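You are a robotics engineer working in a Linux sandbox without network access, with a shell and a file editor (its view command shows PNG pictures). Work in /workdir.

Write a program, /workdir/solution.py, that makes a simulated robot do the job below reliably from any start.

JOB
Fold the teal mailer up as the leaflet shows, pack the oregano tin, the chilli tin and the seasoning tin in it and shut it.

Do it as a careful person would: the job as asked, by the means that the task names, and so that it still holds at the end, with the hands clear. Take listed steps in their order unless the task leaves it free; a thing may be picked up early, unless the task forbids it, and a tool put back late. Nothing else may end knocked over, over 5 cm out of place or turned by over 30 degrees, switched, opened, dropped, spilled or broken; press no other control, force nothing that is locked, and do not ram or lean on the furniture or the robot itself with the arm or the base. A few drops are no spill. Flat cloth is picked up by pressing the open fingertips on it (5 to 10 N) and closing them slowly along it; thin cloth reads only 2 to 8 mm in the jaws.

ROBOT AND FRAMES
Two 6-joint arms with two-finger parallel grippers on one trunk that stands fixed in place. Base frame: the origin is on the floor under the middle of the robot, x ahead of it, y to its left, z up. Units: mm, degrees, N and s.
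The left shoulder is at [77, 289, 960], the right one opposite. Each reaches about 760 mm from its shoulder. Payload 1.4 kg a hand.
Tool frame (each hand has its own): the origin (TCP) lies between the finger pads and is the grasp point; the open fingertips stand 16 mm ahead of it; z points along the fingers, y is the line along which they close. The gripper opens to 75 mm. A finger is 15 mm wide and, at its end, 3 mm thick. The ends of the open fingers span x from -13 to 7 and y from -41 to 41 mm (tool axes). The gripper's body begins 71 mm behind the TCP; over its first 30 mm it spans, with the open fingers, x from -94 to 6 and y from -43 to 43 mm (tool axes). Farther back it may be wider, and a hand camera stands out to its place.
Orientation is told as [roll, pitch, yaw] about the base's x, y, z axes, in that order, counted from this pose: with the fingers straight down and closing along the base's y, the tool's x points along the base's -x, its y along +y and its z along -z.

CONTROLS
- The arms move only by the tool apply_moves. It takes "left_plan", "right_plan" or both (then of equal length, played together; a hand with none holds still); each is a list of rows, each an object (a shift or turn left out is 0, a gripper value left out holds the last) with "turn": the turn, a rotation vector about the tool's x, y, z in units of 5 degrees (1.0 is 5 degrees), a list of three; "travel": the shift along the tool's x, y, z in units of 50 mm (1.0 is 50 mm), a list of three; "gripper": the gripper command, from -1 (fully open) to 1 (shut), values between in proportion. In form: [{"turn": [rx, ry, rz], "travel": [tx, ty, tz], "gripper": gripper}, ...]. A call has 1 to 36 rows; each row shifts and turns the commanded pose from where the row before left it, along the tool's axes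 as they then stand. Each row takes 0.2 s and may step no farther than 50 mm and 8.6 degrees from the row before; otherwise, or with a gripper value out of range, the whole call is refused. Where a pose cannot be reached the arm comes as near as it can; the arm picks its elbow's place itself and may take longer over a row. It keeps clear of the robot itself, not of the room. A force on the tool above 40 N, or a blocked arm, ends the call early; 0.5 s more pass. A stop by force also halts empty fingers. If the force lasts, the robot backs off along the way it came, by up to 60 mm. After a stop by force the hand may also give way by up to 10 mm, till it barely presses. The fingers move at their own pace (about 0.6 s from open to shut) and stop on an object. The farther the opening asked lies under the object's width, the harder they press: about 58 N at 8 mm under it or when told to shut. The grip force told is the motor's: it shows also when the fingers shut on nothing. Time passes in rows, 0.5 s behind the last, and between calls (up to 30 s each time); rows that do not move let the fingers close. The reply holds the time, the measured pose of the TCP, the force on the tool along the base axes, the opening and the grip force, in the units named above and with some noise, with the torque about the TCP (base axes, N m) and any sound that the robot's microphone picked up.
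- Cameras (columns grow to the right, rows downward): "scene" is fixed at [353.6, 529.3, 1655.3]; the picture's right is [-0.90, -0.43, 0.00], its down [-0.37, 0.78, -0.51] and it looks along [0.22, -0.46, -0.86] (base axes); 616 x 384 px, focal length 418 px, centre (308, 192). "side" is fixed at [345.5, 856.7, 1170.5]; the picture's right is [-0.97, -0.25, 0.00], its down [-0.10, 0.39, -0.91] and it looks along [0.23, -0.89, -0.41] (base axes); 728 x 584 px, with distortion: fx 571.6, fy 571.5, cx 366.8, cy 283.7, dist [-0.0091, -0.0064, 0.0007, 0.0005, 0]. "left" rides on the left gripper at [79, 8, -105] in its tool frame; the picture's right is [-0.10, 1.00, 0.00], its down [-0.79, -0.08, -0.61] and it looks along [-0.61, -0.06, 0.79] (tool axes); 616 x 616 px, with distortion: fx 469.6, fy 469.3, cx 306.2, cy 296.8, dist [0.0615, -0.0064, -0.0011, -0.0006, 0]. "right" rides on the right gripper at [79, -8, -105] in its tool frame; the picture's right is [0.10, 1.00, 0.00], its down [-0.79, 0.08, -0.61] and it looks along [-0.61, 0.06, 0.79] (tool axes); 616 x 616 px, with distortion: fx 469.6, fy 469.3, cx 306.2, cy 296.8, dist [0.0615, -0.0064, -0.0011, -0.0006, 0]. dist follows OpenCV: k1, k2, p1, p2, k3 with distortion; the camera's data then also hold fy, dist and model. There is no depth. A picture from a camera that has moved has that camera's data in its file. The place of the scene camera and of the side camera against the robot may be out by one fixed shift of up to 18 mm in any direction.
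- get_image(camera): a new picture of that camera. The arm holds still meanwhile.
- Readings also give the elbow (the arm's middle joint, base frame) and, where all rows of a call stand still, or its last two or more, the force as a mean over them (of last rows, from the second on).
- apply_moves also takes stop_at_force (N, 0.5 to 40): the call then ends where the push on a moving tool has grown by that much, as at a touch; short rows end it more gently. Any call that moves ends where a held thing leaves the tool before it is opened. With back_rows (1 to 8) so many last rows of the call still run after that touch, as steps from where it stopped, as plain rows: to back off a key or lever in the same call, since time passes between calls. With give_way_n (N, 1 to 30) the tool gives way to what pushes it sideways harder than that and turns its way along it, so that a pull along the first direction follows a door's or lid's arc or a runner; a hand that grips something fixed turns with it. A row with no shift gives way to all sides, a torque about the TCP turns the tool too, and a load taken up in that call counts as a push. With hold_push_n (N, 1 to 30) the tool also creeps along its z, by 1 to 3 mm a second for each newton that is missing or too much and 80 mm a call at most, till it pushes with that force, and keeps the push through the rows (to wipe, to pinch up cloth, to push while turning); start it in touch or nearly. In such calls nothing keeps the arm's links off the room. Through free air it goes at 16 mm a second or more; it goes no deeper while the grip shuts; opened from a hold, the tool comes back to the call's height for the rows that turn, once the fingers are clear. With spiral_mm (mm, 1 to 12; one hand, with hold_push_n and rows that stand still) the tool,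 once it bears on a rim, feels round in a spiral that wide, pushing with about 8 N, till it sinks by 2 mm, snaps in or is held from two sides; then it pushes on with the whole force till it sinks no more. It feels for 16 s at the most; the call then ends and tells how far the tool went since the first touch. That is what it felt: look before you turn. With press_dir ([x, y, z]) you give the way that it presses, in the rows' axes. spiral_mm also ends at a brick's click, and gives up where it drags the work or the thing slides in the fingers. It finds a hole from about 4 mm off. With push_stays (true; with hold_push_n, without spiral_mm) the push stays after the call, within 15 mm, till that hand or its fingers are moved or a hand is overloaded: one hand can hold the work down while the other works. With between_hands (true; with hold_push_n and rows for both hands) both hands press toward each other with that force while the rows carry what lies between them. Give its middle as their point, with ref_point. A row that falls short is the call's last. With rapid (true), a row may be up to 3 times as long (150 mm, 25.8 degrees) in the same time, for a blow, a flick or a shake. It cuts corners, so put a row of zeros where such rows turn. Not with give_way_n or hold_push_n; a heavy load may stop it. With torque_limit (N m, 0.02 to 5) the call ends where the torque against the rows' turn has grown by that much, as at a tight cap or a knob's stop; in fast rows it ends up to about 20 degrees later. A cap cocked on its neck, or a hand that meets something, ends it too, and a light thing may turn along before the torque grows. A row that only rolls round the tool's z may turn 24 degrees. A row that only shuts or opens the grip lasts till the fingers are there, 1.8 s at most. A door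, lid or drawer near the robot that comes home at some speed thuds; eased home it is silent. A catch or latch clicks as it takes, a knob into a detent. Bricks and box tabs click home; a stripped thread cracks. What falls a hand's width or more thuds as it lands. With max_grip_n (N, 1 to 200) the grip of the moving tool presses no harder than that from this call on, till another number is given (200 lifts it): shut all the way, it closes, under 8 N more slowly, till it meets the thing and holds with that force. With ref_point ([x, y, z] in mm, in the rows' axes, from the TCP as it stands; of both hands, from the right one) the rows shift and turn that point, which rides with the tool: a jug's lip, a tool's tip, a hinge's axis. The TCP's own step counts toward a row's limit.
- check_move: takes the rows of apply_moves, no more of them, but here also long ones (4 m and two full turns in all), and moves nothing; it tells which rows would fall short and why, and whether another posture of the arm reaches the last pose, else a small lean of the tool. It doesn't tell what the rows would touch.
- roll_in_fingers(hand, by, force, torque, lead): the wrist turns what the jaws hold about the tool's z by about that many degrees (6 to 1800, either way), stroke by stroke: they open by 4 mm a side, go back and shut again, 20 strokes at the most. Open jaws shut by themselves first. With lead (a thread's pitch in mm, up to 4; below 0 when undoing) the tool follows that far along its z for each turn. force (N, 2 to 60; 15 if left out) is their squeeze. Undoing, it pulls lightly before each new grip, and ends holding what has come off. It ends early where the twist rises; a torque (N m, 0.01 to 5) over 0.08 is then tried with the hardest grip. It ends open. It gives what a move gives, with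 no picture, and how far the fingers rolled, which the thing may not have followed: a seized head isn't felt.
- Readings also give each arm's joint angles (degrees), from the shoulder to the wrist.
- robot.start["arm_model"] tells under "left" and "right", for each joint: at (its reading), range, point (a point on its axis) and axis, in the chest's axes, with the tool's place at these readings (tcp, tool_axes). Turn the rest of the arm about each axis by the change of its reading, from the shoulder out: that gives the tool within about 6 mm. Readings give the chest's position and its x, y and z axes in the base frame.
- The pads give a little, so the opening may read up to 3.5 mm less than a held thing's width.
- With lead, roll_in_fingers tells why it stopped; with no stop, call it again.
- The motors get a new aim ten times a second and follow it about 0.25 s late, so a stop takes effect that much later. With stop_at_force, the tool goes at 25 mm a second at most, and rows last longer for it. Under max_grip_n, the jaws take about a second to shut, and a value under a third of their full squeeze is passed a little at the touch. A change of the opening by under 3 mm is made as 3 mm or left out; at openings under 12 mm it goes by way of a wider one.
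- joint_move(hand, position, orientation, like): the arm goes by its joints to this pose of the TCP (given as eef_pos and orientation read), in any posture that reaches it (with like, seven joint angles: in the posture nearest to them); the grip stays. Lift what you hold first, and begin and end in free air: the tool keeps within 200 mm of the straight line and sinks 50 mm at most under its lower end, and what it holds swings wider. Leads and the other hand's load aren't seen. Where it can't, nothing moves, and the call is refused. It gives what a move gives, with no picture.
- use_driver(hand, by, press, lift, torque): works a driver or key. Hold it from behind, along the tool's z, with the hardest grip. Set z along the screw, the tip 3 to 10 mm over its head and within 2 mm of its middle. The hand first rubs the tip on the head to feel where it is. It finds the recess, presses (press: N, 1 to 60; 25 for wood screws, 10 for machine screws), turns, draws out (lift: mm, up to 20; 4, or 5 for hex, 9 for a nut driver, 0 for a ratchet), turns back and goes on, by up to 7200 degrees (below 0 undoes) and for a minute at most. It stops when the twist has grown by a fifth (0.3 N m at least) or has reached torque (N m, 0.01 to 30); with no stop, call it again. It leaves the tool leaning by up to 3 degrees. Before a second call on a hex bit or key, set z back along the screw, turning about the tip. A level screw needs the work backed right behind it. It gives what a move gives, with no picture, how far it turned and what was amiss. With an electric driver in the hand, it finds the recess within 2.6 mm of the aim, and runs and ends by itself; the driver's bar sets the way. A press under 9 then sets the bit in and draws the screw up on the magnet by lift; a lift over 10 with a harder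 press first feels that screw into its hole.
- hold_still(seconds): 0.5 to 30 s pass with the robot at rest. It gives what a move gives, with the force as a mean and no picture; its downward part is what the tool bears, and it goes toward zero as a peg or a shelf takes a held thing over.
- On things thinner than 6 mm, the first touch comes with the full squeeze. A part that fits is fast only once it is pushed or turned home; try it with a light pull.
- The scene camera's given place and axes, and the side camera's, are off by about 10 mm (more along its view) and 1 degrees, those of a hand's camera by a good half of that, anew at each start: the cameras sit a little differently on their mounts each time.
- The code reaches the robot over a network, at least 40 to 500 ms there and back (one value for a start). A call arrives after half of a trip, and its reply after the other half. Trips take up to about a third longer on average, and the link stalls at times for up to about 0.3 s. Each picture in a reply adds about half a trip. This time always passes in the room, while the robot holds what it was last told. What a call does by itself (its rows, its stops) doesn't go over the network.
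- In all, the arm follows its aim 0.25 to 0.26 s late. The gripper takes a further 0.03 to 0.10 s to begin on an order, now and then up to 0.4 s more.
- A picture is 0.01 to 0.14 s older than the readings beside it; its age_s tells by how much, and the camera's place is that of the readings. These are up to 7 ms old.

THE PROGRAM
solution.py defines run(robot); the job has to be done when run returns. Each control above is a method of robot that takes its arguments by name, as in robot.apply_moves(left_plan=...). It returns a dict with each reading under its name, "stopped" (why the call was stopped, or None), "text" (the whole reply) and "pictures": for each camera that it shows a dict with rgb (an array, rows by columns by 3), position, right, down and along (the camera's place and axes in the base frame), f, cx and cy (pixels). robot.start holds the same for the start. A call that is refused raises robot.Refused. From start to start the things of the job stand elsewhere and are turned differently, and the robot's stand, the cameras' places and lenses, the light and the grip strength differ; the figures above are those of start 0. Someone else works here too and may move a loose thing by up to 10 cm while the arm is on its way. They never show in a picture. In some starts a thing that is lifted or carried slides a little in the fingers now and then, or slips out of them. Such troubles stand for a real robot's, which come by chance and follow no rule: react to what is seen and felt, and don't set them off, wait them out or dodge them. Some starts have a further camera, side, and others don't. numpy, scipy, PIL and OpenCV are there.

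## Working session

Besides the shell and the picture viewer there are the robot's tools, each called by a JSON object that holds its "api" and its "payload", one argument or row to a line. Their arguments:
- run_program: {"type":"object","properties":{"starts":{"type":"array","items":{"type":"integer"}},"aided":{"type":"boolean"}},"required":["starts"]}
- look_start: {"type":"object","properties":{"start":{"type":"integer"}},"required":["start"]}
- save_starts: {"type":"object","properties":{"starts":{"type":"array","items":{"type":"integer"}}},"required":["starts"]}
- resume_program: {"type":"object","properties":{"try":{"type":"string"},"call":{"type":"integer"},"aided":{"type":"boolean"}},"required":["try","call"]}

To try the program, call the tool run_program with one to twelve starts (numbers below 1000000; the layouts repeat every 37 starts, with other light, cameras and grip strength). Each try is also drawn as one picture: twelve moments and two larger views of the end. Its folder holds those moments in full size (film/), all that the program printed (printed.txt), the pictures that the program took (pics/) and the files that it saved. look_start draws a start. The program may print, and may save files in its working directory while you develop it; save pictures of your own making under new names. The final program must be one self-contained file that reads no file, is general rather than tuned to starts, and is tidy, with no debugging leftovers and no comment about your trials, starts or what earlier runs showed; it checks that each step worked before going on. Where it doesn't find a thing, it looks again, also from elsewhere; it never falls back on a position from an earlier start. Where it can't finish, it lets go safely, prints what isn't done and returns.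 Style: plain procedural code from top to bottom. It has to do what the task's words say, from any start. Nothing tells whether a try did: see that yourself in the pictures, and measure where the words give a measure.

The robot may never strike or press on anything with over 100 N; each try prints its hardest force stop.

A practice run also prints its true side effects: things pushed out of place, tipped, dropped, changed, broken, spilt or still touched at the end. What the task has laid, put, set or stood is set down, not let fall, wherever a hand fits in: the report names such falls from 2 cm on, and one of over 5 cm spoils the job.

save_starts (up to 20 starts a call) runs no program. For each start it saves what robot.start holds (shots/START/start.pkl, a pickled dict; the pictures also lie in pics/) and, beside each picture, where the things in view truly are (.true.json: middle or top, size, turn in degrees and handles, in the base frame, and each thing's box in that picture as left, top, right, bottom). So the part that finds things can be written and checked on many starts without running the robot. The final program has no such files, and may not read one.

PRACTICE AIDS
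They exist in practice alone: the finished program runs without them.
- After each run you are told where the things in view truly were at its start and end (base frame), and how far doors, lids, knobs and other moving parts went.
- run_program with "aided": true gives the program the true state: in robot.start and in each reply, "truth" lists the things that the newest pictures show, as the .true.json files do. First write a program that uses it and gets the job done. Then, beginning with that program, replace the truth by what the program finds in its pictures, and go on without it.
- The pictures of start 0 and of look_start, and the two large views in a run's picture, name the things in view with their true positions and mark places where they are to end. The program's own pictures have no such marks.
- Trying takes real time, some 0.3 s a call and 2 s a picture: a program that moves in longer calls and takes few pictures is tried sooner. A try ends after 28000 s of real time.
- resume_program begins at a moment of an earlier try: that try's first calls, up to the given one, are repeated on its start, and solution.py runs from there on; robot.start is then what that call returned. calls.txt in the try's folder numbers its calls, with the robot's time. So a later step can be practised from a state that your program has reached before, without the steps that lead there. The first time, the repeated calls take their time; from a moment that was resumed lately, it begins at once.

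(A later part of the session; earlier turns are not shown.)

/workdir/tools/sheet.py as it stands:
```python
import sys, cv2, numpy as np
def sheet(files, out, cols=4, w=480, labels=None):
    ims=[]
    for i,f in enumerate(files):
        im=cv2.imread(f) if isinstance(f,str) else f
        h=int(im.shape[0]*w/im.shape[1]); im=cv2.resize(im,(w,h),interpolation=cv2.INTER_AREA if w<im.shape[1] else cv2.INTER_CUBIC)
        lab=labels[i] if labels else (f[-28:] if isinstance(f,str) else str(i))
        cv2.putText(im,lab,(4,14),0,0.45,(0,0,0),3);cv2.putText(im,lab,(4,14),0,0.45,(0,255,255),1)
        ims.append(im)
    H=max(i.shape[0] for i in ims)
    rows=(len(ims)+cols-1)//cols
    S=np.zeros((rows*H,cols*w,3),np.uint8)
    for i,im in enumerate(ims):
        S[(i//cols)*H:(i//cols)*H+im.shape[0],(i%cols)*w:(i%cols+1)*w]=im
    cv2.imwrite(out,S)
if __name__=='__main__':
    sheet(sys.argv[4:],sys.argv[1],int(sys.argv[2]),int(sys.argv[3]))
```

```bash
cd /workdir; ls -R runs/003_start4 | head -70; cut -c1-600 runs/003_start4/printed.txt | head -90; cat runs/003_start4/calls.txt | cut -c1-200
```

```text
runs/003_start4:
calls.txt
film
film.png
pics
printed.txt
solution.py

runs/003_start4/film:
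00_0s.png
01_0s.png
02_6s.png
03_6s.png
04_12s.png
05_12s.png
06_18s.png
07_18s.png
08_20s.png
09_20s.png
10_20s.png
11_20s.png

runs/003_start4/pics:
000_left.json
000_left.png
000_right.json
000_right.png
000_scene.json
000_scene.png
000_side.json
000_side.png
002_left.json
002_left.png
004_left.json
004_left.png
010_left.json
010_left.png
013_left.json
013_left.png
015_left.json
015_left.png
018_right.json
018_right.png
019_left.json
019_left.png
020_side.json
020_side.png
021_scene.json
021_scene.png
/workdir/runs/003_start4 ['.link', 'solution.py', 'printed.txt', 'pics'] ['Refused', 'start']
go left [ 411.  109. 1000.] [0, 0, 0] -> [389.4, 102.1, 986.6] [-0.1, -0.7, -0.1] [8.8, -4.6, 4.9] 1.6 None [] 0.79
time: 1.6
left_eef_pos: [389.4, 102.1, 986.6]
left_orientation: [-0.1, -0.7, -0.1]
left_force: [8.8, -4.6, 4.9]
left_wrist_torque: [0.16, 0.1, 0.09]
left_width: 75.2
left_grasp_force: 0.1
left_joint angles: [28.0, 35.4, 0.0, 56.4, 87.5, 90.2, 27.9]
left_elbow: [213.0, 218.9, 1174.8]
left hand out of reach, approached as far as the arm can: row 4 (row 4: joint 4 at its end (1 is at the shoulder); short by 27.0 mm and 0.0 degrees)
right_eef_pos: [361.2, -211.1, 952.2]
right_orientation: [0.4, -0.2, -0.1]
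right_force: [0.0, -0.8, 0.3]
right_wrist_torque: [-0.01, -0.02, 0.0]
right_width: 75.2
right_grasp_force: 0.1
right_joint angles: [14.3, 18.5, 0.0, 89.3, 71.9, 89.7, 14.3]
right_elbow: [160.1, -274.0, 1209.8]
left joints allow a turn about the tool's z of: [10.0, -90.0]
chest position: [-0.0, -0.0, 959.9]
chest axes: [[1.0, 0.0, 0.0], [0.0, 1.0, 0.0], [0.0, 0.0, 1.0]]
['stopped', 'text', 'time', 'left_eef_pos', 'left_orientation', 'left_force', 'left_wrist_torque', 'left_width', 'left_grasp_force', 'left_joint angles', 'left_elbow', 'left hand out of reach, approached as far as the arm can', 'right_eef_pos', 'right_orientation', 'right_force', 'right_wrist_torque', 'right_width', 'right_grasp_force', 'right_joint angles', 'right_elbow', "left joints allow a turn about the tool's z of", 'chest position', 'chest axes', 'truth', 'pictures']
pic left None 0.8 ['stopped', 'text', 'taken', 'truth', 'pictures'] ['teal mailer', 'oregano tin', 'teal mailer inside', 'chilli tin', 'seasoning tin', 'teal mailer right inner wall', 'teal mailer front wall', 'teal mailer right wall top', 'teal mailer back wall', 'teal mailer right outer wall', 'narrow packing tray', 'teal mailer right front ear', 'teal mailer left outer wall', 'teal mailer left front ear', 'teal mailer right back ear', 'teal mailer left back ear']
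taken
go left [ 480.  109. 1060.] [0, 25, 0] -> [389.1, 101.8, 985.8] [0.0, -0.6, -0.1] [1.4, -0.9, 0.6] 3.2 None [] 0.59
pic left None 0.67 ['stopped', 'text', 'taken', 'truth', 'pictures'] ['teal mailer', 'oregano tin', 'teal mailer inside', 'chilli tin', 'seasoning tin', 'teal mailer right inner wall', 'teal mailer front wall', 'teal mailer right wall top', 'teal mailer back wall', 'teal mailer right outer wall', 'narrow packing tray', 'teal mailer right front ear', 'teal mailer left outer wall', 'teal mailer left front ear', 'teal mailer right back ear', 'teal mailer left back ear']
still [389.1, 101.8, 985.8] [0.0, -0.6, -0.1] 4.8
still [389.1, 101.8, 985.8] [0.0, -0.6, -0.1] 5.8
still [389.1, 101.8, 985.8] [0.0, -0.6, -0.1] 6.9
go left [440. 109. 950.] [0, 35, 0] -> [399.6, 101.9, 874.0] [0.0, 9.4, 0.2] [-4.5, 1.6, 0.2] 8.5 None [] 0.79
pic left None 0.66 ['stopped', 'text', 'taken', 'truth', 'pictures'] ['teal mailer', 'oregano tin', 'teal mailer inside', 'chilli tin', 'seasoning tin', 'teal mailer front wall', 'teal mailer back wall', 'teal mailer right outer wall', 'teal mailer right front ear', 'teal mailer left outer wall', 'teal mailer right back ear', 'teal mailer right wall top', 'teal mailer left front ear', 'teal mailer left back ear', 'teal mailer left wall top', 'teal mailer right inner wall']
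go left [480. 200. 950.] [0, -35, 0] -> [436.6, 191.1, 884.7] [-0.4, -59.9, 0.0] [2.6, -0.3, 1.8] 12.2 None [] 1.56
pic left None 0.73 ['stopped', 'text', 'taken', 'truth', 'pictures'] ['teal mailer', 'oregano tin', 'teal mailer inside', 'chilli tin', 'seasoning tin', 'teal mailer left outer wall', 'teal mailer left back ear', 'teal mailer left wall top', 'teal mailer back wall', 'teal mailer left front ear', 'teal mailer left inner wall', 'teal mailer front wall', 'teal mailer left lid wing', 'teal mailer lid', 'teal mailer right inner wall', 'teal mailer right outer wall']
go left [400. 100. 900.] [0, 0, 0] -> [386.8, 94.7, 808.0] [0.0, -25.8, 0.1] [-3.4, 2.6, -0.1] 14.6 None [] 1.0
pic left None 0.73 ['stopped', 'text', 'taken', 'truth', 'pictures'] ['teal mailer', 'oregano tin', 'teal mailer inside', 'chilli tin', 'seasoning tin', 'teal mailer front wall', 'teal mailer right outer wall', 'teal mailer back wall', 'teal mailer right front ear', 'teal mailer right wall top', 'teal mailer left outer wall', 'teal mailer left front ear', 'teal mailer right back ear', 'teal mailer right inner wall', 'teal mailer left back ear', 'teal mailer left wall top']
go right [ 400. -130.  900.] [50, 0, 0] -> [399.9, -129.7, 901.2] [49.9, -0.1, 0.0] [0.4, 0.4, 1.5] 17.7 None [] 1.29
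pic right None 0.89 ['stopped', 'text', 'taken', 'truth', 'pictures'] ['teal mailer', 'oregano tin', 'teal mailer inside', 'chilli tin', 'seasoning tin', 'teal mailer front wall', 'teal mailer right outer wall', 'teal mailer back wall', 'teal mailer right front ear', 'teal mailer right inner wall', 'teal mailer right wall top', 'teal mailer left outer wall', 'teal mailer left front ear', 'teal mailer right back ear', 'teal mailer left back ear', 'teal mailer left wall top']
pic left None 0.68 ['stopped', 'text', 'taken', 'truth', 'pictures'] ['teal mailer', 'oregano tin', 'teal mailer inside', 'chilli tin', 'seasoning tin', 'teal mailer front wall', 'teal mailer right outer wall', 'teal mailer back wall', 'teal mailer right front ear', 'teal mailer right inner wall', 'teal mailer right wall top', 'teal mailer left outer wall', 'teal mailer left front ear', 'teal mailer right back ear', 'teal mailer left back ear', 'teal mailer left wall top']
pic side None 0.75 ['stopped', 'text', 'taken', 'truth', 'pictures'] ['teal mailer', 'oregano tin', 'teal mailer inside', 'chilli tin', 'seasoning tin', 'teal mailer front wall', 'teal mailer right outer wall', 'teal mailer back wall', 'teal mailer right front ear', 'teal mailer right inner wall', 'teal mailer right wall top', 'teal mailer left outer wall', 'teal mailer left front ear', 'teal mailer right back ear', 'teal mailer left back ear', 'teal mailer left wall top']
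pic scene None 0.49 ['stopped', 'text', 'taken', 'truth', 'pictures'] ['teal mailer', 'oregano tin', 'teal mailer inside', 'chilli tin', 'seasoning tin', 'teal mailer front wall', 'teal mailer right outer wall', 'teal mailer back wall', 'teal mailer right front ear', 'teal mailer right inner wall', 'teal mailer right wall top', 'teal mailer left outer wall', 'teal mailer left front ear', 'teal mailer right back ear', 'teal mailer left back ear', 'teal mailer left wall top']
{'stopped': None, 'text': "left hand would fall short: row 1 (row 1: the arm can't take that pose from this posture; short by 380.0 mm and 0.0 degrees; no clear posture reaches the last pose from here)", 'left hand would fall short': "row 1 (row 1: the arm can't take that pose from this posture; short by 380.0 mm and 0.0 degrees; no clear posture reaches the last pose from here)", 'truth': [{'name': 'teal mailer', 'centre': [411.0, 109.0, 741.0], 'size': [196.0, 118.0, 3.0], 'yaw': -91.0, 'tilt': 0, 'foot_top_z': [740.0, 743.0]}, {'name': 'oregano tin', 'centre': [463.0, -213.0, 753.0], 'size'
1 1.6 s apply_moves
2 1.9 s get_image
3 3.2 s apply_moves
4 3.5 s get_image
5 4.8 s apply_moves
6 5.8 s apply_moves
7 6.9 s apply_moves
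8 8.5 s apply_moves
9 8.9 s get_image
10 12.2 s apply_moves
11 12.5 s get_image
12 14.6 s apply_moves
13 15.0 s get_image
14 17.7 s apply_moves
15 18.0 s get_image
16 18.6 s get_image
17 19.1 s get_image
18 19.7 s get_image
19 20.2 s check_move
```

```bash
cd /workdir; P=runs/003_start4/pics; python3 tools/sheet.py view/a.png 3 616 $P/002_left.png $P/013_left.png $P/015_left.png $P/018_right.png $P/020_side.png $P/021_scene.png
```

```text
(no output)
```

View /workdir/view/a.png

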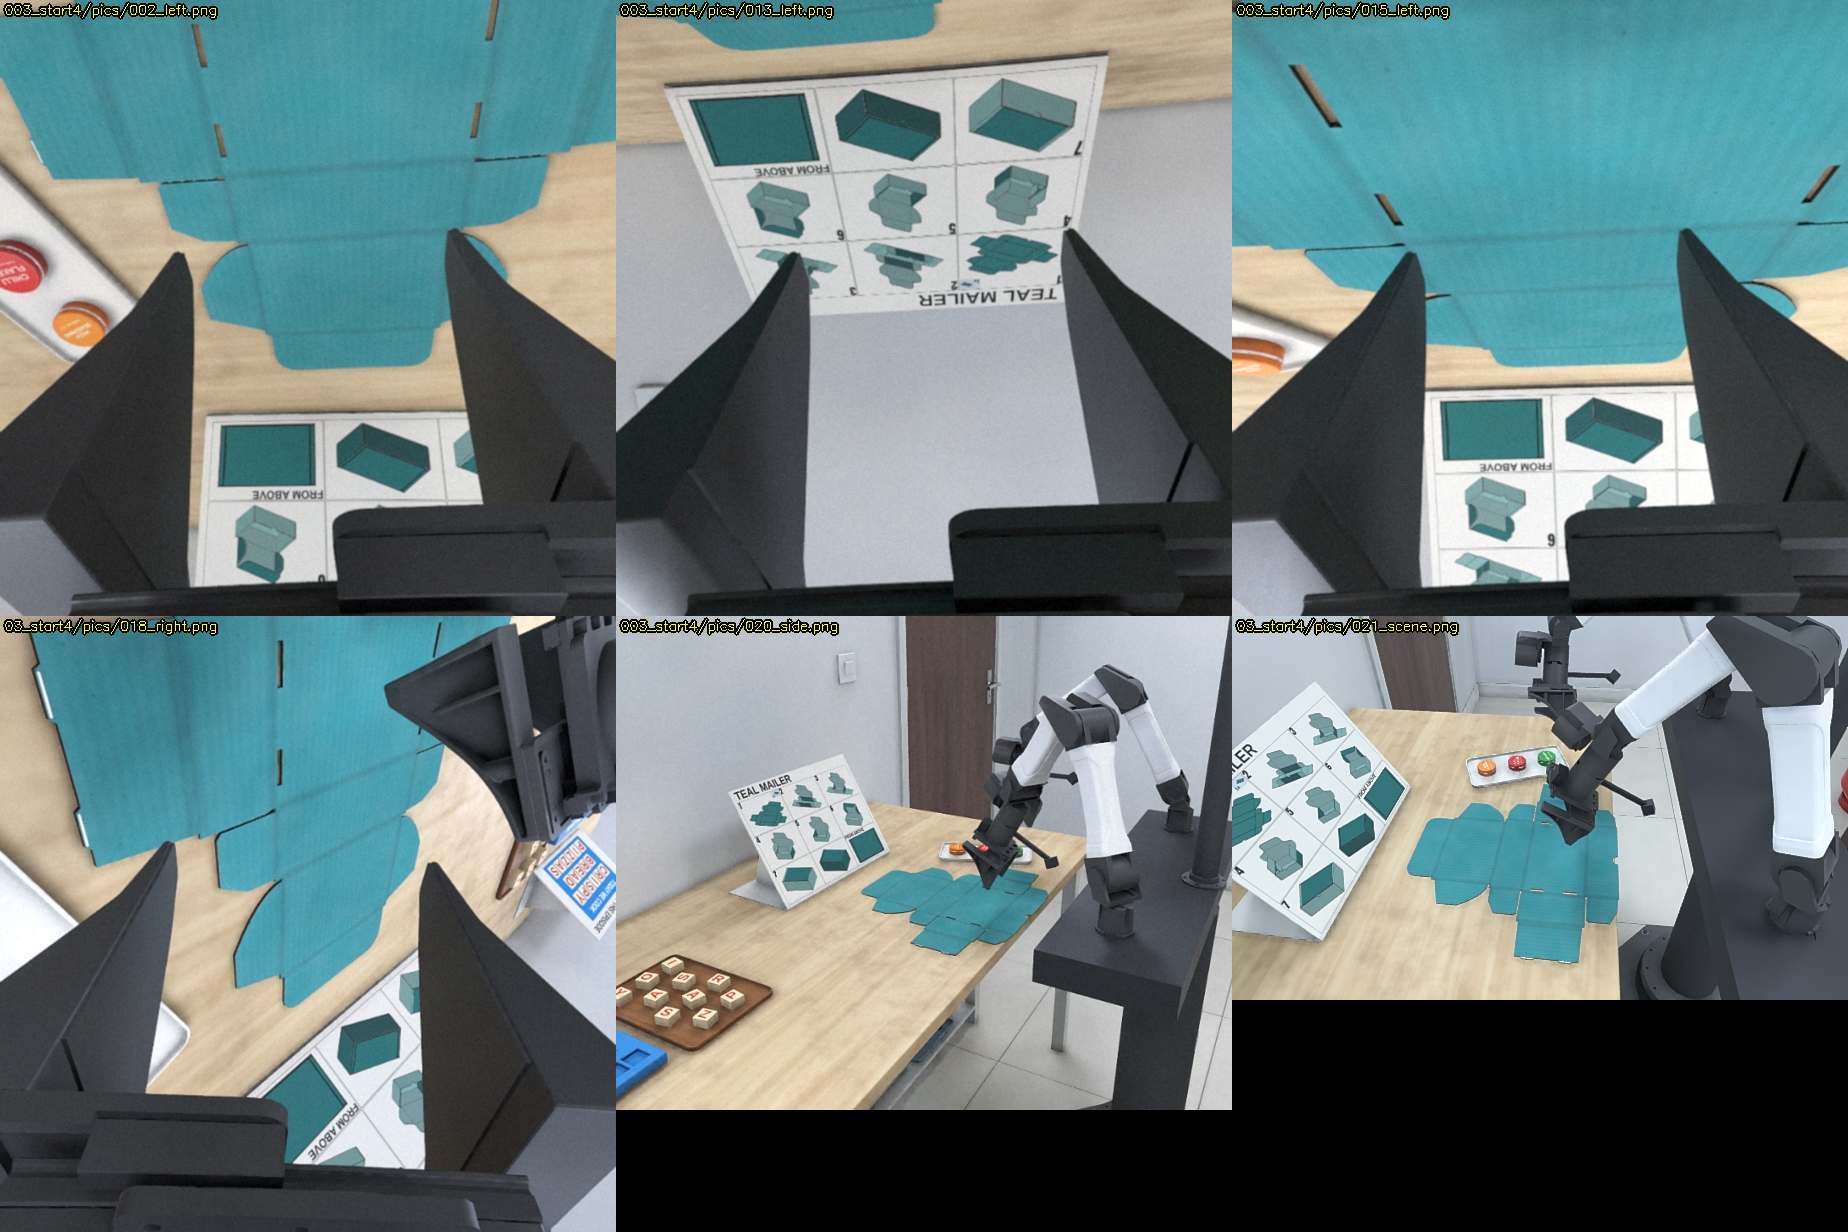

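```bash
cd /workdir; python3 - <<'EOF'
import pickle,numpy as np
from scipy.spatial.transform import Rotation as Rot
np.set_printoptions(precision=2,suppress=True,linewidth=200)
def home(m,q):
    idx=[0,1,3,4,5,6]
    P=np.array(m['point'])[idx];A=np.array(m['axis'])[idx];A/=np.linalg.norm(A,axis=1)[:,None];at=np.array(m['at'])[idx]
    R=np.eye(3);t=np.zeros(3);o=[]
    for i in range(6):
        o.append((R@P[i]+t,R@A[i]))
        Ri=Rot.from_rotvec(A[i]*np.radians(q[i]-at[i])).as_matrix()
        t=t+R@(P[i]-Ri@P[i]);R=R@Ri
    return o,R@np.array(m['tcp'])+t,R@np.array(m['tool_axes']).T
for i in [0,1,5,23]:
    s=pickle.load(open(f'shots/{i}/start.pkl','rb'))
    print(i,s['chest position'],s['left_eef_pos'],s['right_eef_pos'],s['left_orientation'],s['right_orientation'])
    for h in('left','right'):
        o,p,R=home(s['arm_model'][h],[0,0,90,0,90,0])
        if i<2:
            for a,b in o: print('  ',a,b)
        print(h,p,R.ravel())
for i in range(37):
    s=pickle.load(open(f'shots/{i}/start.pkl','rb'))
    L=s['pictures']['left'];
    R=Rot.from_euler('xyz',s['left_orientation'],degrees=True).as_matrix()@np.diag([-1,1,-1])
    print(i,s['chest position'],s['left_eef_pos'],s['right_eef_pos'],R.T@(L['position']-s['left_eef_pos']),R.T@L['along'],L['f'],L['cx'],L['cy'],L['rgb'].shape,s['pictures']['scene']['position'],s['pictures']['scene']['f'],s['pictures']['scene']['rgb'].shape[:2]) if i%3==0 else 0
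EOF
```

```text
0 [0.1, -0.1, 960.0] [316.7, 104.5, 954.1] [258.0, -466.9, 1009.8] [-0.5, -0.2, -0.2] [-1.4, -0.1, -0.1]
   [ 60.  300.  -40.9] [ 0.  0. -1.]
   [ 80.03 299.96   0.  ] [0. 1. 0.]
   [ 80.04 300.   263.96] [ 0.  1. -0.]
   [325.02 299.92 323.95] [0. 1. 0.]
   [399.02 299.98 363.47] [ 0. -0.  1.]
   [434.32 299.96 323.96] [-1.  0.  0.]
left [565.31 299.96 280.  ] [ 0.  0.  1. -0.  1. -0. -1. -0. -0.]
   [  60.  -300.   -40.9] [0. 0. 1.]
   [  80.02 -300.      0.  ] [0. 1. 0.]
   [  80.02 -299.94  264.04] [ 0.  1. -0.]
   [ 325.04 -299.96  323.95] [ 0.  1. -0.]
   [ 399.04 -299.98  363.4 ] [ 0. -0. -1.]
   [ 434.26 -300.05  323.91] [ 1. -0.  0.]
right [ 565.31 -300.07  279.96] [ 0.  0.  1.  0.  1. -0. -1. -0.  0.]
1 [0.1, 0.1, 959.9] [267.6, 51.8, 954.1] [312.7, -235.2, 953.7] [-0.5, 0.1, -0.2] [0.1, 1.2, -0.1]
   [ 60.  300.  -40.9] [ 0.  0. -1.]
   [ 80.01 300.02   0.  ] [0. 1. 0.]
   [ 80.06 299.94 263.97] [0. 1. 0.]
   [325.07 299.95 323.94] [0. 1. 0.]
   [398.99 299.99 363.42] [ 0. -0.  1.]
   [434.27 300.   323.97] [-1. -0.  0.]
left [565.33 300.06 279.93] [-0. -0.  1.  0.  1.  0. -1. -0. -0.]
   [  60.  -300.   -40.9] [0. 0. 1.]
   [  80.04 -300.      0.  ] [-0.  1.  0.]
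   [  79.99 -300.02  264.01] [-0.  1. -0.]
   [ 325.03 -299.96  323.97] [-0.  1. -0.]
   [ 399.06 -300.01  363.39] [-0.  0. -1.]
   [ 434.36 -299.99  323.95] [ 1. -0. -0.]
right [ 565.3  -299.95  279.97] [-0. -0.  1.  0.  1. -0. -1.  0. -0.]
5 [0.2, 0.1, 960.0] [357.6, 166.2, 953.2] [357.4, -167.1, 953.4] [-0.6, 0.0, -0.1] [0.5, 0.0, 0.0]
left [565.25 300.06 280.08] [ 0. -0.  1.  0.  1.  0. -1.  0.  0.]
right [ 565.31 -299.93  279.95] [ 0. -0.  1. -0.  1.  0. -1. -0. -0.]
23 [0.1, -0.1, 960.1] [271.0, 30.9, 954.3] [359.8, -257.2, 955.0] [-0.5, 0.0, -0.1] [0.1, 1.3, 0.0]
left [565.36 300.02 279.98] [-0. -0.  1.  0.  1.  0. -1.  0. -0.]
right [ 565.25 -299.99  279.98] [-0. -0.  1. -0.  1.  0. -1.  0. -0.]
0 [0.1, -0.1, 960.0] [316.7, 104.5, 954.1] [258.0, -466.9, 1009.8] [  78.27    7.72 -104.15] [-0.61 -0.06  0.79] 469.6 306.2 296.8 (616, 616, 3) [ 353.6  529.3 1655.3] 417.5 (384, 616)
3 [-0.2, -0.0, 960.0] [317.3, 106.1, 954.0] [328.9, -522.5, 953.4] [  78.19    7.56 -104.21] [-0.61 -0.06  0.79] 469.6 306.2 296.8 (616, 616, 3) [ -32.8  998.7 1527.9] 527.5 (384, 616)
6 [0.0, 0.0, 960.0] [270.2, 43.6, 952.5] [351.4, -229.0, 952.2] [  78.37    7.45 -104.58] [-0.61 -0.06  0.79] 469.6 306.2 296.8 (616, 616, 3) [ 218.9  503.  1439.8] 385.7 (384, 616)
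9 [0.1, -0.2, 960.0] [352.3, 178.9, 952.9] [306.6, -123.0, 952.5] [  78.5     7.58 -103.76] [-0.61 -0.06  0.79] 469.6 306.2 296.8 (616, 616, 3) [ 360.4  758.2 1447.8] 383.0 (384, 616)
12 [0.1, -0.0, 960.1] [272.7, 31.2, 953.2] [326.7, -222.7, 1004.2] [  78.23    7.58 -104.34] [-0.61 -0.06  0.79] 469.6 306.2 296.8 (616, 616, 3) [ 236.9  674.6 1439.6] 423.7 (384, 616)
15 [0.1, -0.0, 960.1] [321.7, 90.1, 954.2] [359.9, -163.0, 953.4] [  78.33    7.55 -104.11] [-0.61 -0.06  0.79] 469.6 306.2 296.8 (616, 616, 3) [ 300.9 1050.  1546.5] 527.5 (384, 616)
18 [-0.1, -0.0, 959.9] [338.5, 208.5, 952.3] [292.7, -415.6, 949.7] [  77.88    7.18 -104.02] [-0.61 -0.06  0.79] 469.6 306.2 296.8 (616, 616, 3) [  34.   698.5 1516.5] 362.8 (384, 616)
21 [-0.2, 0.1, 960.0] [285.2, 177.8, 999.8] [308.1, -130.2, 973.4] [  78.35    7.56 -104.04] [-0.61 -0.06  0.79] 469.6 306.2 296.8 (616, 616, 3) [ 704.4  582.7 1515. ] 367.9 (384, 616)
24 [-0.1, -0.0, 960.0] [311.4, 118.6, 986.0] [273.6, -450.3, 1007.0] [  78.12    7.67 -104.09] [-0.61 -0.06  0.79] 469.6 306.2 296.8 (616, 616, 3) [  71.5  826.9 1851.8] 527.5 (384, 616)
27 [0.1, -0.1, 960.1] [273.2, 22.7, 953.3] [343.8, -416.7, 952.1] [  78.21    7.78 -104.  ] [-0.61 -0.06  0.79] 469.6 306.2 296.8 (616, 616, 3) [ 753.8  341.2 1579. ] 355.0 (384, 616)
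30 [0.1, 0.1, 960.1] [302.0, 139.7, 953.5] [311.3, -124.1, 985.4] [  78.28    7.72 -104.33] [-0.61 -0.06  0.79] 469.6 306.2 296.8 (616, 616, 3) [-569.7  758.  2056.3] 527.5 (384, 616)
33 [-0.0, 0.1, 960.0] [262.2, 70.4, 984.4] [286.8, -163.8, 996.5] [  78.34    7.57 -103.92] [-0.61 -0.06  0.79] 469.6 306.2 296.8 (616, 616, 3) [ 323.4  741.4 1412.4] 391.2 (384, 616)
36 [-0.0, 0.1, 960.1] [251.8, 110.0, 1020.4] [249.4, -478.4, 975.2] [  79.18    7.5  -103.26] [-0.61 -0.06  0.79] 469.6 306.2 296.8 (616, 616, 3) [ 385.1  596.7 1553.4] 379.5 (384, 616)
```

```bash
cd /workdir; cat > exp/lib0.py <<'EOF'
import numpy as np, cv2, json, pickle, time, os
from scipy.spatial.transform import Rotation as Rot
np.set_printoptions(precision=1, suppress=True, linewidth=200)
R0 = np.diag([-1., 1., -1.])
HANDS = ('left', 'right')
SIDE = {'left': 1, 'right': -1}
LIM = np.array([[-148, 173], [-88, 118], [2, 175], [-88, 88], [2, 178], [-118, 118]], float)
def A(*v): return np.array(v, float)
def unit(v): v = np.array(v, float); return v/np.linalg.norm(v)
def rot(axis, deg): return Rot.from_rotvec(unit(axis)*np.radians(deg)).as_matrix()
def Rx(a): return rot([1,0,0],a)
def Ry(a): return rot([0,1,0],a)
def Rz(a): return rot([0,0,1],a)
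def rpy(o): return Rot.from_euler('xyz', o, degrees=True).as_matrix() @ R0
def to_rpy(R): return Rot.from_matrix(R @ R0).as_euler('xyz', degrees=True)
def ang(Ra, Rb): return np.degrees(Rot.from_matrix(Ra.T @ Rb).magnitude())
def pose_of(r, h): return np.array(r[h+'_eef_pos'], float), rpy(r[h+'_orientation'])
RH = np.array([[0,0,1],[0,1,0],[-1,0,0]], float)
def fk(h, q, full=False):
    s = SIDE[h]
    R = Rz(-s*q[0]); b = A(60, 300*s, 960)
    p0 = b + R @ A(20,0,0)
    R = R @ Ry(q[1]); p1 = p0 + R @ A(0,0,264)
    R = R @ Ry(q[2]-90); p2 = p1 + R @ A(245,0,60)
    R = R @ Ry(q[3]); w = p2 + R @ A(74,0,0)
    R = R @ Rz(s*(q[4]-90)) @ Rx(-s*q[5]) @ RH
    p = w + R @ A(44,0,166.3)
    return (p, R, [p0,p1,p2,w]) if full else (p, R)
def ik(h, p, R):
    s = SIDE[h]
    w = p - R @ A(44,0,166.3) - A(60, 300*s, 960)
    a1 = np.degrees(np.arctan2(w[1], w[0]))
    M = Rz(-a1) @ R @ RH.T
    z = M[:,0]
    a5 = np.degrees(np.arcsin(np.clip(z[1],-1,1))); th = np.degrees(np.arctan2(-z[2], z[0]))
    N = Rz(-a5) @ Ry(-th) @ M
    a6 = np.degrees(np.arctan2(N[2,1], N[1,1]))
    r = np.hypot(w[0], w[1]) - 20 - 74*np.cos(np.radians(th)); hh = w[2] + 74*np.sin(np.radians(th))
    L1, L2 = 264., np.hypot(245,60); d = np.hypot(r, hh)
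    c = (L1*L1 + d*d - L2*L2)/(2*L1*d); c2 = (d*d - L1*L1 - L2*L2)/(2*L1*L2)
    q2 = np.degrees(np.arctan2(r, hh) - np.arccos(np.clip(c,-1,1)))
    q3 = np.degrees(np.arccos(np.clip(c2,-1,1)) + np.arctan2(60,245))
    q = A(-s*a1, q2, q3, th - q2 - q3 + 90, 90 + s*a5, -s*a6)
    m = min((q - LIM[:,0]).min(), (LIM[:,1] - q).min(), (L1 + L2 - d)/1.0)
    return q, m
def joints_of(r, h): q = r[h+'_joint angles']; return np.array(q[:2]+q[3:])
def rows_to(p, R, p1, R1, step=30., dstep=7., n=None, g=None):
    rv = Rot.from_matrix(R.T @ R1).as_rotvec()
    n = n or max(1, int(np.ceil(max(np.linalg.norm(p1-p)/step, np.degrees(np.linalg.norm(rv))/dstep))))
    rows = []
    Rk = R
    for k in range(n):
        row = {'travel': (Rk.T @ (p1-p)/n/50).tolist(), 'turn': (np.degrees(rv)/n/5).tolist()}
        if g is not None: row['gripper'] = g
        rows.append(row)
        Rk = Rk @ Rot.from_rotvec(rv/n).as_matrix()
    return rows
CAMP = {'left': A(79,8,-105), 'right': A(79,-8,-105)}
EOF
cat > /tmp/t.py <<'EOF'
exec(open('/workdir/exp/lib0.py').read())
for i in [0,1,5,23]:
    s=pickle.load(open(f'shots/{i}/start.pkl','rb'))
    for h in HANDS:
        q=joints_of(s,h); p,R=fk(h,q); print(p-s[h+'_eef_pos'],to_rpy(R)-s[h+'_orientation'],ik(h,p,R)[0]-q)
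        L=s['pictures'][h]; Rm=rpy(s[h+'_orientation']); print(np.round(Rm.T@np.array([L['right'],L['down'],L['along']]).T,4).ravel().tolist(), Rm.T@(L['position']-s[h+'_eef_pos']))
for h in HANDS:
  q=A(20,40,70,30,60,50); print(ik(h,*fk(h,q)))
s=pickle.load(open(f'shots/0/start.pkl','rb'))
def home(m,q):
    idx=[0,1,3,4,5,6]
    P=np.array(m['point'])[idx];A=np.array(m['axis'])[idx];A/=np.linalg.norm(A,axis=1)[:,None];at=np.array(m['at'])[idx]
    R=np.eye(3);t=np.zeros(3);o=[]
    for i in range(6):
        Ri=Rot.from_rotvec(A[i]*np.radians(q[i]-at[i])).as_matrix()
        t=t+R@(P[i]-Ri@P[i]);R=R@Ri
    return R@np.array(m['tcp'])+t+[0,0,960],R@np.array(m['tool_axes']).T
for h in HANDS: print(home(s['arm_model'][h],q)[0]-fk(h,q)[0],ang(home(s['arm_model'][h],q)[1],fk(h,q)[1]))
EOF
python3 /tmp/t.py
```

```text
[-0.3 -0.1 -0.1] [-0.1  0.1 -0. ] [ 0.  0. -0.  0.  0.  0.]
[-0.0982, -0.7871, -0.609, 0.9952, -0.0774, -0.0605, 0.0004, -0.612, 0.7909] [  78.3    7.7 -104.1]
[ 0.2 -0.3  0.2] [-0. -0. -0.] [-0.  0. -0.  0.  0. -0.]
[0.0961, -0.7865, -0.6101, 0.9954, 0.075, 0.06, -0.0015, -0.613, 0.7901] [  79.7   -9.4 -104.1]
[-0.1  0.4  0.3] [ 0. -0. -0.] [ 0. -0.  0. -0.  0. -0.]
[-0.0971, -0.7866, -0.6097, 0.9953, -0.0772, -0.0591, -0.0006, -0.6126, 0.7904] [  78.6    7.5 -103.9]
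[-0.3 -0.3  0. ] [-0.1  0.  -0. ] [ 0.  0.  0. -0.  0.  0.]
[0.0981, -0.7867, -0.6094, 0.9952, 0.0771, 0.0607, -0.0007, -0.6125, 0.7905] [  79.9   -9.4 -104.3]
[ 0.1  0.1 -0.2] [-0.   0.   0.1] [-0.  0.  0.  0.  0. -0.]
[-0.0966, -0.7878, -0.6083, 0.9953, -0.0762, -0.0594, 0.0003, -0.6111, 0.7916] [  78.2    7.7 -104.1]
[0.1 0.1 0.1] [-0.1 -0.   0. ] [-0.  0. -0.  0.  0. -0.]
[0.0982, -0.7877, -0.6083, 0.9951, 0.0782, 0.0594, 0.0008, -0.6111, 0.7914] [  80.    -9.1 -104.4]
[-0.1 -0.2  0.1] [-0.1  0.  -0. ] [ 0. -0.  0.  0.  0.  0.]
[-0.0959, -0.7862, -0.6105, 0.9954, -0.0776, -0.0564, -0.003, -0.613, 0.79] [  78.4    7.8 -104.1]
[ 0.   0.  -0.1] [-0.1  0.  -0. ] [ 0.  0. -0.  0.  0.  0.]
[0.0976, -0.7862, -0.6102, 0.9952, 0.0757, 0.0617, -0.0024, -0.6134, 0.7898] [  80.2   -8.9 -104.4]
(array([20., 40., 70., 30., 60., 50.]), np.float64(58.000000000000014))
(array([20., 40., 70., 30., 60., 50.]), np.float64(58.000000000000014))
[-0. -0. -0.] 0.009180383560880117
[ 0.1 -0.1 -0.1] 0.00864948405927677
```

```bash
cd /workdir; cat > exp/e2.py <<'EOF'
def run(robot):
    log=open('log.txt','w')
    def P(*a): print(*a,file=log,flush=True)
    r = robot.start
    cmd = {h: pose_of(r, h) for h in HANDS}
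    def go(h, p, o, kw={}, **k):
        p = np.array(p, float); R = rpy(o) if np.ndim(o)==1 else o
        q,m=ik(h,p,R)
        rows=rows_to(*cmd[h], p, R, **k)
        while rows:
            r = robot.apply_moves(**{h+'_plan': rows[:36]},**kw); rows=rows[36:]
        cmd[h] = (p, R)
        pm,Rm=pose_of(r,h)
        P('go', h, p, to_rpy(R), 'm%.0f'%m,'err', pm-p, to_rpy(Rm)-to_rpy(R), 'dq',joints_of(r,h)-q,'F',r[h+'_force'], r['stopped'], [l for l in r['text'].split('\n') if 'reach' in l])
        if r['stopped'] or 'out of reach' in r['text']: cmd[h]=(pm,Rm)
        return r
    def pic(c): return robot.get_image(camera=c)
    go('left',[300,109,1020],[0,-10,0],g=-1); pic('left')
    go('left',[250,109,960],[0,0,0]); pic('left')
    go('left',[300,240,900],[0,0,0]); pic('left')
    go('left',[450,109,900],[0,0,0]); pic('left')
    go('left',[300,-20,900],[0,0,0]); pic('left')
    # gripper views
    go('left',[400,100,900],[0,0,0])
    Rr=Rz(90)@Ry(-45)@R0
    go('right',[400,-120,885],Rr); pic('right')
    go('left',[400,100,900],[0,0,0],g=1,n=4); pic('right')
    go('left',[400,100,900],[0,0,45]); pic('right')
    go('left',[400,100,900],[0,0,80]); pic('right')
    go('left',[400,100,900],[0,0,80],g=-1,n=4); pic('right')
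    go('left',[400,200,900],[0,0,0]); 
    go('left',[400,200,900],[0,0,-90]); 
    go('left',[400,100,900],[0,0,-90]); pic('right')
    go('left',[400,100,900],[0,0,-90],g=1,n=4); pic('right')
    go('left',[400,150,900],[0,0,0]); pic('right')
    go('right',[350,-250,900],[0,0,0])
    # command tracking
    go('left',[411,109,800],[0,0,0]); pic('left')
    for z in (770,765,762,760,758,756,754,752,750,748,746,744):
        r=go('left',[411,109,z],[0,0,0]); 
    for i in range(3):
        r = robot.apply_moves(left_plan=[{}]); P('still', r['left_eef_pos'], r['left_force'], r['time'])
    pic('left')
    go('left',[411,109,800],[0,0,0])
    r=go('left',[411,109,730],[0,0,0],kw=dict(stop_at_force=8)); P(r['text'])
    r = robot.apply_moves(left_plan=[{}]); P('still', r['left_eef_pos'], r['left_force'], r['time'])
    go('left',[411,109,800],[0,0,0])
EOF
cat exp/lib0.py exp/e2.py > solution.py
```

```text
(no output)
```

{"api": "run_program", "payload": {
  "starts": [4]
}}

```text
start 4: the program ran to its end; ended at 75 s after 52 calls; force stops 0; side effects: none; picture: runs/004_start4/film.png
truly, at the start (base frame, mm): teal mailer middle [411.0, 109.0, 741.0], turned -91.0 degrees; oregano tin middle [463.0, -213.0, 753.0], turned -61.0 degrees; teal mailer inside top [415.0, 109.0, 743.0], turned -91.0 degrees; chilli tin middle [535.0, -185.0, 753.0], turned -78.0 degrees; seasoning tin middle [608.0, -156.0, 753.0], turned -64.0 degrees; teal mailer front wall middle [321.0, 110.0, 741.0], turned to 0.0 degrees (shut 90.0, open 0.0); teal mailer right front ear middle [321.0, -11.0, 741.0], turned to -0.0 degrees (shut 90.0, open 0.0); teal mailer right outer wall middle [410.0, -21.0, 741.0], turned to -0.0 degrees (shut 90.0, open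 0.0); teal mailer right inner wall middle [409.0, -90.0, 741.0], turned to 0.0 degrees (shut 90.0, open 0.0); teal mailer left front ear middle [324.0, 232.0, 741.0], turned to -0.0 degrees (shut 90.0, open 0.0); teal mailer right wall top middle [409.0, -55.0, 741.0], turned to 0.0 degrees (shut 90.0, open 0.0); narrow packing tray middle [535.0, -185.0, 745.0], turned -68.0 degrees; teal mailer back wall middle [502.0, 108.0, 741.0], turned to -0.0 degrees (shut 90.0, open 0.0); teal mailer left outer wall middle [413.0, 239.0, 741.0], turned to -0.0 degrees (shut 90.0, open 0.0); teal mailer right back ear middle [499.0, -13.0, 741.0], turned to 0.0 degrees (shut 90.0, open 0.0); teal mailer left wall top middle [413.0, 274.0, 741.0], turned to 0.0 degrees (shut 90.0, open 0.0)
truly, at the end (base frame, mm): teal mailer middle [411.0, 109.0, 741.0], turned -91.0 degrees; oregano tin middle [463.0, -213.0, 753.0], turned -61.0 degrees; teal mailer inside top [415.0, 109.0, 743.0], turned -91.0 degrees; chilli tin middle [535.0, -185.0, 753.0], turned -78.0 degrees; seasoning tin middle [608.0, -156.0, 753.0], turned -64.0 degrees; teal mailer front wall middle [321.0, 110.0, 742.0], turned to 0.0 degrees (shut 90.0, open 0.0); teal mailer back wall middle [502.0, 108.0, 741.0], turned to -0.0 degrees (shut 90.0, open 0.0); teal mailer right outer wall middle [410.0, -21.0, 741.0], turned to -0.0 degrees (shut 90.0, open 0.0); teal mailer left outer wall middle [413.0, 239.0, 741.0], turned to -0.0 degrees (shut 90.0, open 0.0); teal mailer right front ear middle [321.0, -11.0, 742.0], turned to 0.0 degrees (shut 90.0, open 0.0); teal mailer right back ear middle [499.0, -13.0, 741.0], turned to 0.0 degrees (shut 90.0, open 0.0); teal mailer left front ear middle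 [324.0, 232.0, 742.0], turned to 0.0 degrees (shut 90.0, open 0.0); teal mailer left back ear middle [502.0, 230.0, 741.0], turned to 0.0 degrees (shut 90.0, open 0.0); teal mailer right wall top middle [409.0, -55.0, 741.0], turned to -0.0 degrees (shut 90.0, open 0.0); teal mailer left wall top middle [413.0, 274.0, 741.0], turned to -0.0 degrees (shut 90.0, open 0.0); teal mailer lid middle [591.0, 107.0, 741.0], turned to 0.0 degrees (shut 90.0, open 0.0)
truly, parts that move: teal mailer front wall turns from 90 (shut) to 0 (open) degrees: 0 at the start, 0 to 0 on the way, 0 at the end; teal mailer right front ear turns from 90 (shut) to 0 (open) degrees: -0 at the start, -0 to -0 on the way, 0 at the end; teal mailer right outer wall turns from 90 (shut) to 0 (open) degrees: -0 at the start, -0 to -0 on the way, -0 at the end; teal mailer right inner wall turns from 90 (shut) to 0 (open) degrees: 0 at the start, 0 to 0 on the way, 0 at the end; teal mailer left front ear turns from 90 (shut) to 0 (open) degrees: -0 at the start, -0 to -0 on the way, 0 at the end; teal mailer right wall top turns from 90 (shut) to 0 (open) degrees: 0 at the start, 0 to 0 on the way, -0 at the end; teal mailer back wall turns from 90 (shut) to 0 (open) degrees: -0 at the start, -0 to -0 on the way, -0 at the end; teal mailer left outer wall turns from 90 (shut) to 0 (open) degrees: -0 at the start, -0 to -0 on the way, -0 at the end
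```

```bash
cd /workdir; cut -c1-220 runs/004_start4/log.txt; P=runs/004_start4/pics; python3 tools/sheet.py view/a.png 4 490 $(ls $P/*right.png | tail -8)
```

```text
go left [ 300.  109. 1020.] [  0. -10.   0.] m10 err [ 2.4 -1.  -0.8] [-0.3 -0.1 -0.3] dq [-0.2  0.3 -0.2 -0.5 -0.3 -0.5] F [1.5, 0.5, 0.5] None []
go left [250. 109. 960.] [0. 0. 0.] m17 err [0.6 1.1 0.5] [ 0.5  0.1 -0.2] dq [-0.   0.3 -0.4  0.5  0.3 -0.2] F [1.9, 0.2, 2.9] None []
go left [300. 240. 900.] [0. 0. 0.] m31 err [0.7 0.8 0.8] [ 0.7 -0.2  0.1] dq [ 0.3  0.  -0.2  0.2  0.7  0.3] F [-0.7, -0.4, 1.4] None []
go left [450. 109. 900.] [0. 0. 0.] m9 err [0.4 1.6 2.6] [ 0.4 -0.6 -0.2] dq [ 0.  -0.6  0.4 -0.1  0.6 -0.3] F [-6.7, 3.2, -2.5] None []
go left [300. -20. 900.] [0. 0. 0.] m19 err [ 0.1  0.6 -1.8] [ 0.5  0.1 -0.3] dq [ 0.1  0.5 -0.3  0.3  0.3 -0.2] F [2.9, -2.8, 0.2] None []
go left [400. 100. 900.] [0. 0. 0.] m18 err [1.7 0.4 1.1] [ 0.2 -0.7  0.1] dq [-0.  -0.2  0.  -0.3  0.5  0.1] F [3.0, -2.4, -1.2] None []
go right [ 400. -120.  885.] [  0. -45.  90.] m45 err [-0.6 -0.1 -0.2] [ 0.   0.1 -0.1] dq [ 0.  -0.2  0.3 -0.3  0.1  0.2] F [6.8, 2.0, -0.5] None []
go left [400. 100. 900.] [0. 0. 0.] m18 err [ 1.  -0.1  0.1] [ 0.2 -0.3  0.1] dq [ 0.1  0.1 -0.2  0.   0.3  0.2] F [-0.4, 0.9, -0.5] None []
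go left [400. 100. 900.] [ 0.  0. 45.] m22 err [-1.1 -1.  -1.5] [ 0.3  0.  -0.4] dq [ 0.2  0.3 -0.1  0.1  0.1 -0.2] F [3.7, -1.6, -0.2] None []
go left [400. 100. 900.] [ 0.  0. 80.] m14 err [-0.9 -0.5 -1.4] [ 0.3 -0.2 -0.3] dq [ 0.1  0.3 -0.3  0.2  0.1 -0.2] F [7.8, -2.8, 1.1] None []
go left [400. 100. 900.] [ 0.  0. 80.] m14 err [-0.4 -0.3 -0.4] [ 0.2 -0.1 -0.1] dq [ 0.   0.2 -0.2  0.2  0.  -0.1] F [1.1, 0.3, 0.2] None []
go left [400. 200. 900.] [0. 0. 0.] m23 err [ 0.2 -1.5  0.1] [ 0.1 -0.1 -0.2] dq [ 0.3  0.1 -0.2  0.   0.1  0.1] F [-0.8, 0.5, -0.3] None []
go left [400. 200. 900.] [  0.   0. -90.] m26 err [-0.8  0.3 -1.4] [-0.4  0.   0.4] dq [-0.1  0.3 -0.   0.1 -0.2  0.2] F [-5.7, 2.5, -2.1] None []
go left [400. 100. 900.] [  0.   0. -90.] m20 err [ 1.2 -0.3  0.6] [ 0.2 -0.4 -0.1] dq [-0.2 -0.2  0.  -0.3 -0.2 -0.2] F [-3.9, 4.0, -1.0] None []
go left [400. 100. 900.] [  0.   0. -90.] m20 err [0.4 0.4 1.2] [ 0.1 -0.2 -0.1] dq [-0.1 -0.3  0.1 -0.1 -0.1 -0.3] F [-1.1, 1.5, 0.7] None []
go left [400. 150. 900.] [0. 0. 0.] m21 err [-0.6 -0.5 -2. ] [ 0.2  0.3 -0.7] dq [ 0.2  0.4 -0.1  0.1  0.1 -0.5] F [-0.2, 0.7, -0.5] None []
go right [ 350. -250.  900.] [0. 0. 0.] m28 err [0.1 1.7 0. ] [ 0.3 -0.1  0.3] dq [ 0.2 -0.1  0.1 -0.1 -0.3 -0.1] F [-4.4, -1.0, -0.4] None []
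go left [411. 109. 800.] [0. 0. 0.] m36 err [0.1 2.6 1.8] [ 0.1  0.3 -0.3] dq [-0.3 -0.1 -0.3  0.7 -0.1 -0.6] F [-7.0, 3.4, 0.9] None []
go left [411. 109. 770.] [0. 0. 0.] m41 err [1.7 0.9 2.6] [ 0.   0.1 -0.3] dq [-0.2  0.1 -0.7  0.8 -0.1 -0.5] F [-4.8, 1.5, 1.3] None []
go left [411. 109. 765.] [0. 0. 0.] m42 err [1.6 0.  3.4] [-0.1  0.  -0.3] dq [-0.1 -0.1 -0.6  0.7 -0.1 -0.4] F [2.0, -0.1, 1.2] None []
go left [411. 109. 762.] [0. 0. 0.] m42 err [1.3 0.7 3.1] [ 0.   0.2 -0.3] dq [-0.2  0.  -0.7  0.9 -0.1 -0.5] F [-0.6, -0.4, 1.0] None []
go left [411. 109. 760.] [0. 0. 0.] m43 err [1.7 0.3 3.5] [-0.1  0.  -0.3] dq [-0.1 -0.1 -0.6  0.7 -0.1 -0.4] F [-5.6, 2.6, 2.3] None []
go left [411. 109. 758.] [0. 0. 0.] m43 err [1.4 0.3 3.4] [-0.1  0.  -0.3] dq [-0.1 -0.2 -0.6  0.7 -0.1 -0.4] F [0.8, 0.4, -0.5] None []
go left [411. 109. 756.] [0. 0. 0.] m43 err [1.8 0.  3.5] [-0.1  0.  -0.3] dq [-0.1 -0.2 -0.6  0.7 -0.1 -0.4] F [0.7, 0.3, 0.6] None []
go left [411. 109. 754.] [0. 0. 0.] m44 err [ 1.7 -0.1  5.1] [-0.1  0.  -0.3] dq [-0.1 -0.3 -0.7  0.9 -0.1 -0.4] F [-0.7, 1.4, 2.4] None []
go left [411. 109. 752.] [0. 0. 0.] m44 err [1.8 0.  7.1] [-0.1  0.  -0.3] dq [-0.1 -0.7 -0.8  1.2 -0.1 -0.4] F [0.1, 1.1, 2.3] None []
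go left [411. 109. 750.] [0. 0. 0.] m44 err [1.8 0.  9.1] [-0.1  0.  -0.3] dq [-0.1 -0.8 -0.8  1.5 -0.1 -0.4] F [-1.4, 1.5, 3.1] None []
go left [411. 109. 748.] [0. 0. 0.] m44 err [ 1.8  0.  11. ] [-0.1  0.  -0.3] dq [-0.1 -1.  -0.9  1.8 -0.1 -0.4] F [-0.4, 0.1, 4.8] None []
go left [411. 109. 746.] [0. 0. 0.] m45 err [ 2.4  1.6 13. ] [-0.1  0.  -0.2] dq [-0.3 -1.3 -0.9  2.1 -0.1 -0.5] F [-4.6, 3.3, 8.3] None []
go left [411. 109. 744.] [0. 0. 0.] m45 err [ 1.7 -0.2 14.9] [-0.1  0.  -0.3] dq [-0.1 -1.5 -0.9  2.4 -0.1 -0.4] F [-0.2, 0.3, 6.1] None []
still [412.7, 108.8, 758.9] [0.2, 0.9, 6.6] 65.2
still [412.7, 108.8, 758.9] [-0.6, 0.5, 6.3] 66.2
still [412.7, 108.8, 758.9] [0.1, 0.2, 4.6] 67.3
go left [411. 109. 800.] [0. 0. 0.] m36 err [-0.8  1.9 -3.3] [ 0.1  0.4 -0.3] dq [-0.1  0.5  0.1 -0.2 -0.1 -0.5] F [-1.8, 0.4, -3.6] None []
go left [411. 109. 730.] [0. 0. 0.] m47 err [-0.1  0.8 31. ] [ 0.   0.2 -0.3] dq [-0.1 -3.8 -0.9  4.9 -0.1 -0.4] F [-0.5, -0.2, 0.7] stopped in row 3 (left hand): the force on the tool changed by as much as was asked; th
time: 72.4
left_eef_pos: [410.9, 109.8, 761.0]
left_orientation: [0.0, 0.2, -0.3]
left_force: [-0.5, -0.2, 0.7]
left_wrist_torque: [0.04, 0.04, -0.03]
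left_width: 0.0
left_grasp_force: 43.0
left_joint angles: [25.7, 50.0, 0.0, 84.4, 45.8, 89.9, 25.4]
left_elbow: [259.9, 204.0, 1130.0]
right_eef_pos: [350.8, -247.4, 899.9]
right_orientation: [0.4, -0.3, 0.4]
right_force: [0.1, 1.1, -0.5]
right_wrist_torque: [-0.01, -0.01, 0.01]
right_width: 75.2
right_grasp_force: 0.0
right_joint angles: [8.8, 16.6, 0.0, 103.8, 59.2, 89.6, 8.3]
right_elbow: [155.2, -284.9, 1213.0]
left joints allow a turn about the tool's z of: [150.0, -90.0]
chest position: [-0.0, -0.0, 959.9]
chest axes: [[1.0, 0.0, 0.0], [0.0, 1.0, 0.0], [0.0, 0.0, 1.0]]
stopped in row 3 (left hand): the force on the tool changed by as much as was asked; the commanded pose now lies on the row's line, as far along as the tool got
still [411.1, 109.7, 761.1] [3.6, -1.9, -0.7] 73.4
go left [411. 109. 800.] [0. 0. 0.] m36 err [-0.1  1.  -5.2] [0.  0.  0.3] dq [-0.1  0.4  0.6 -1.   0.   0.2] F [4.8, -2.5, -2.6] None []
```

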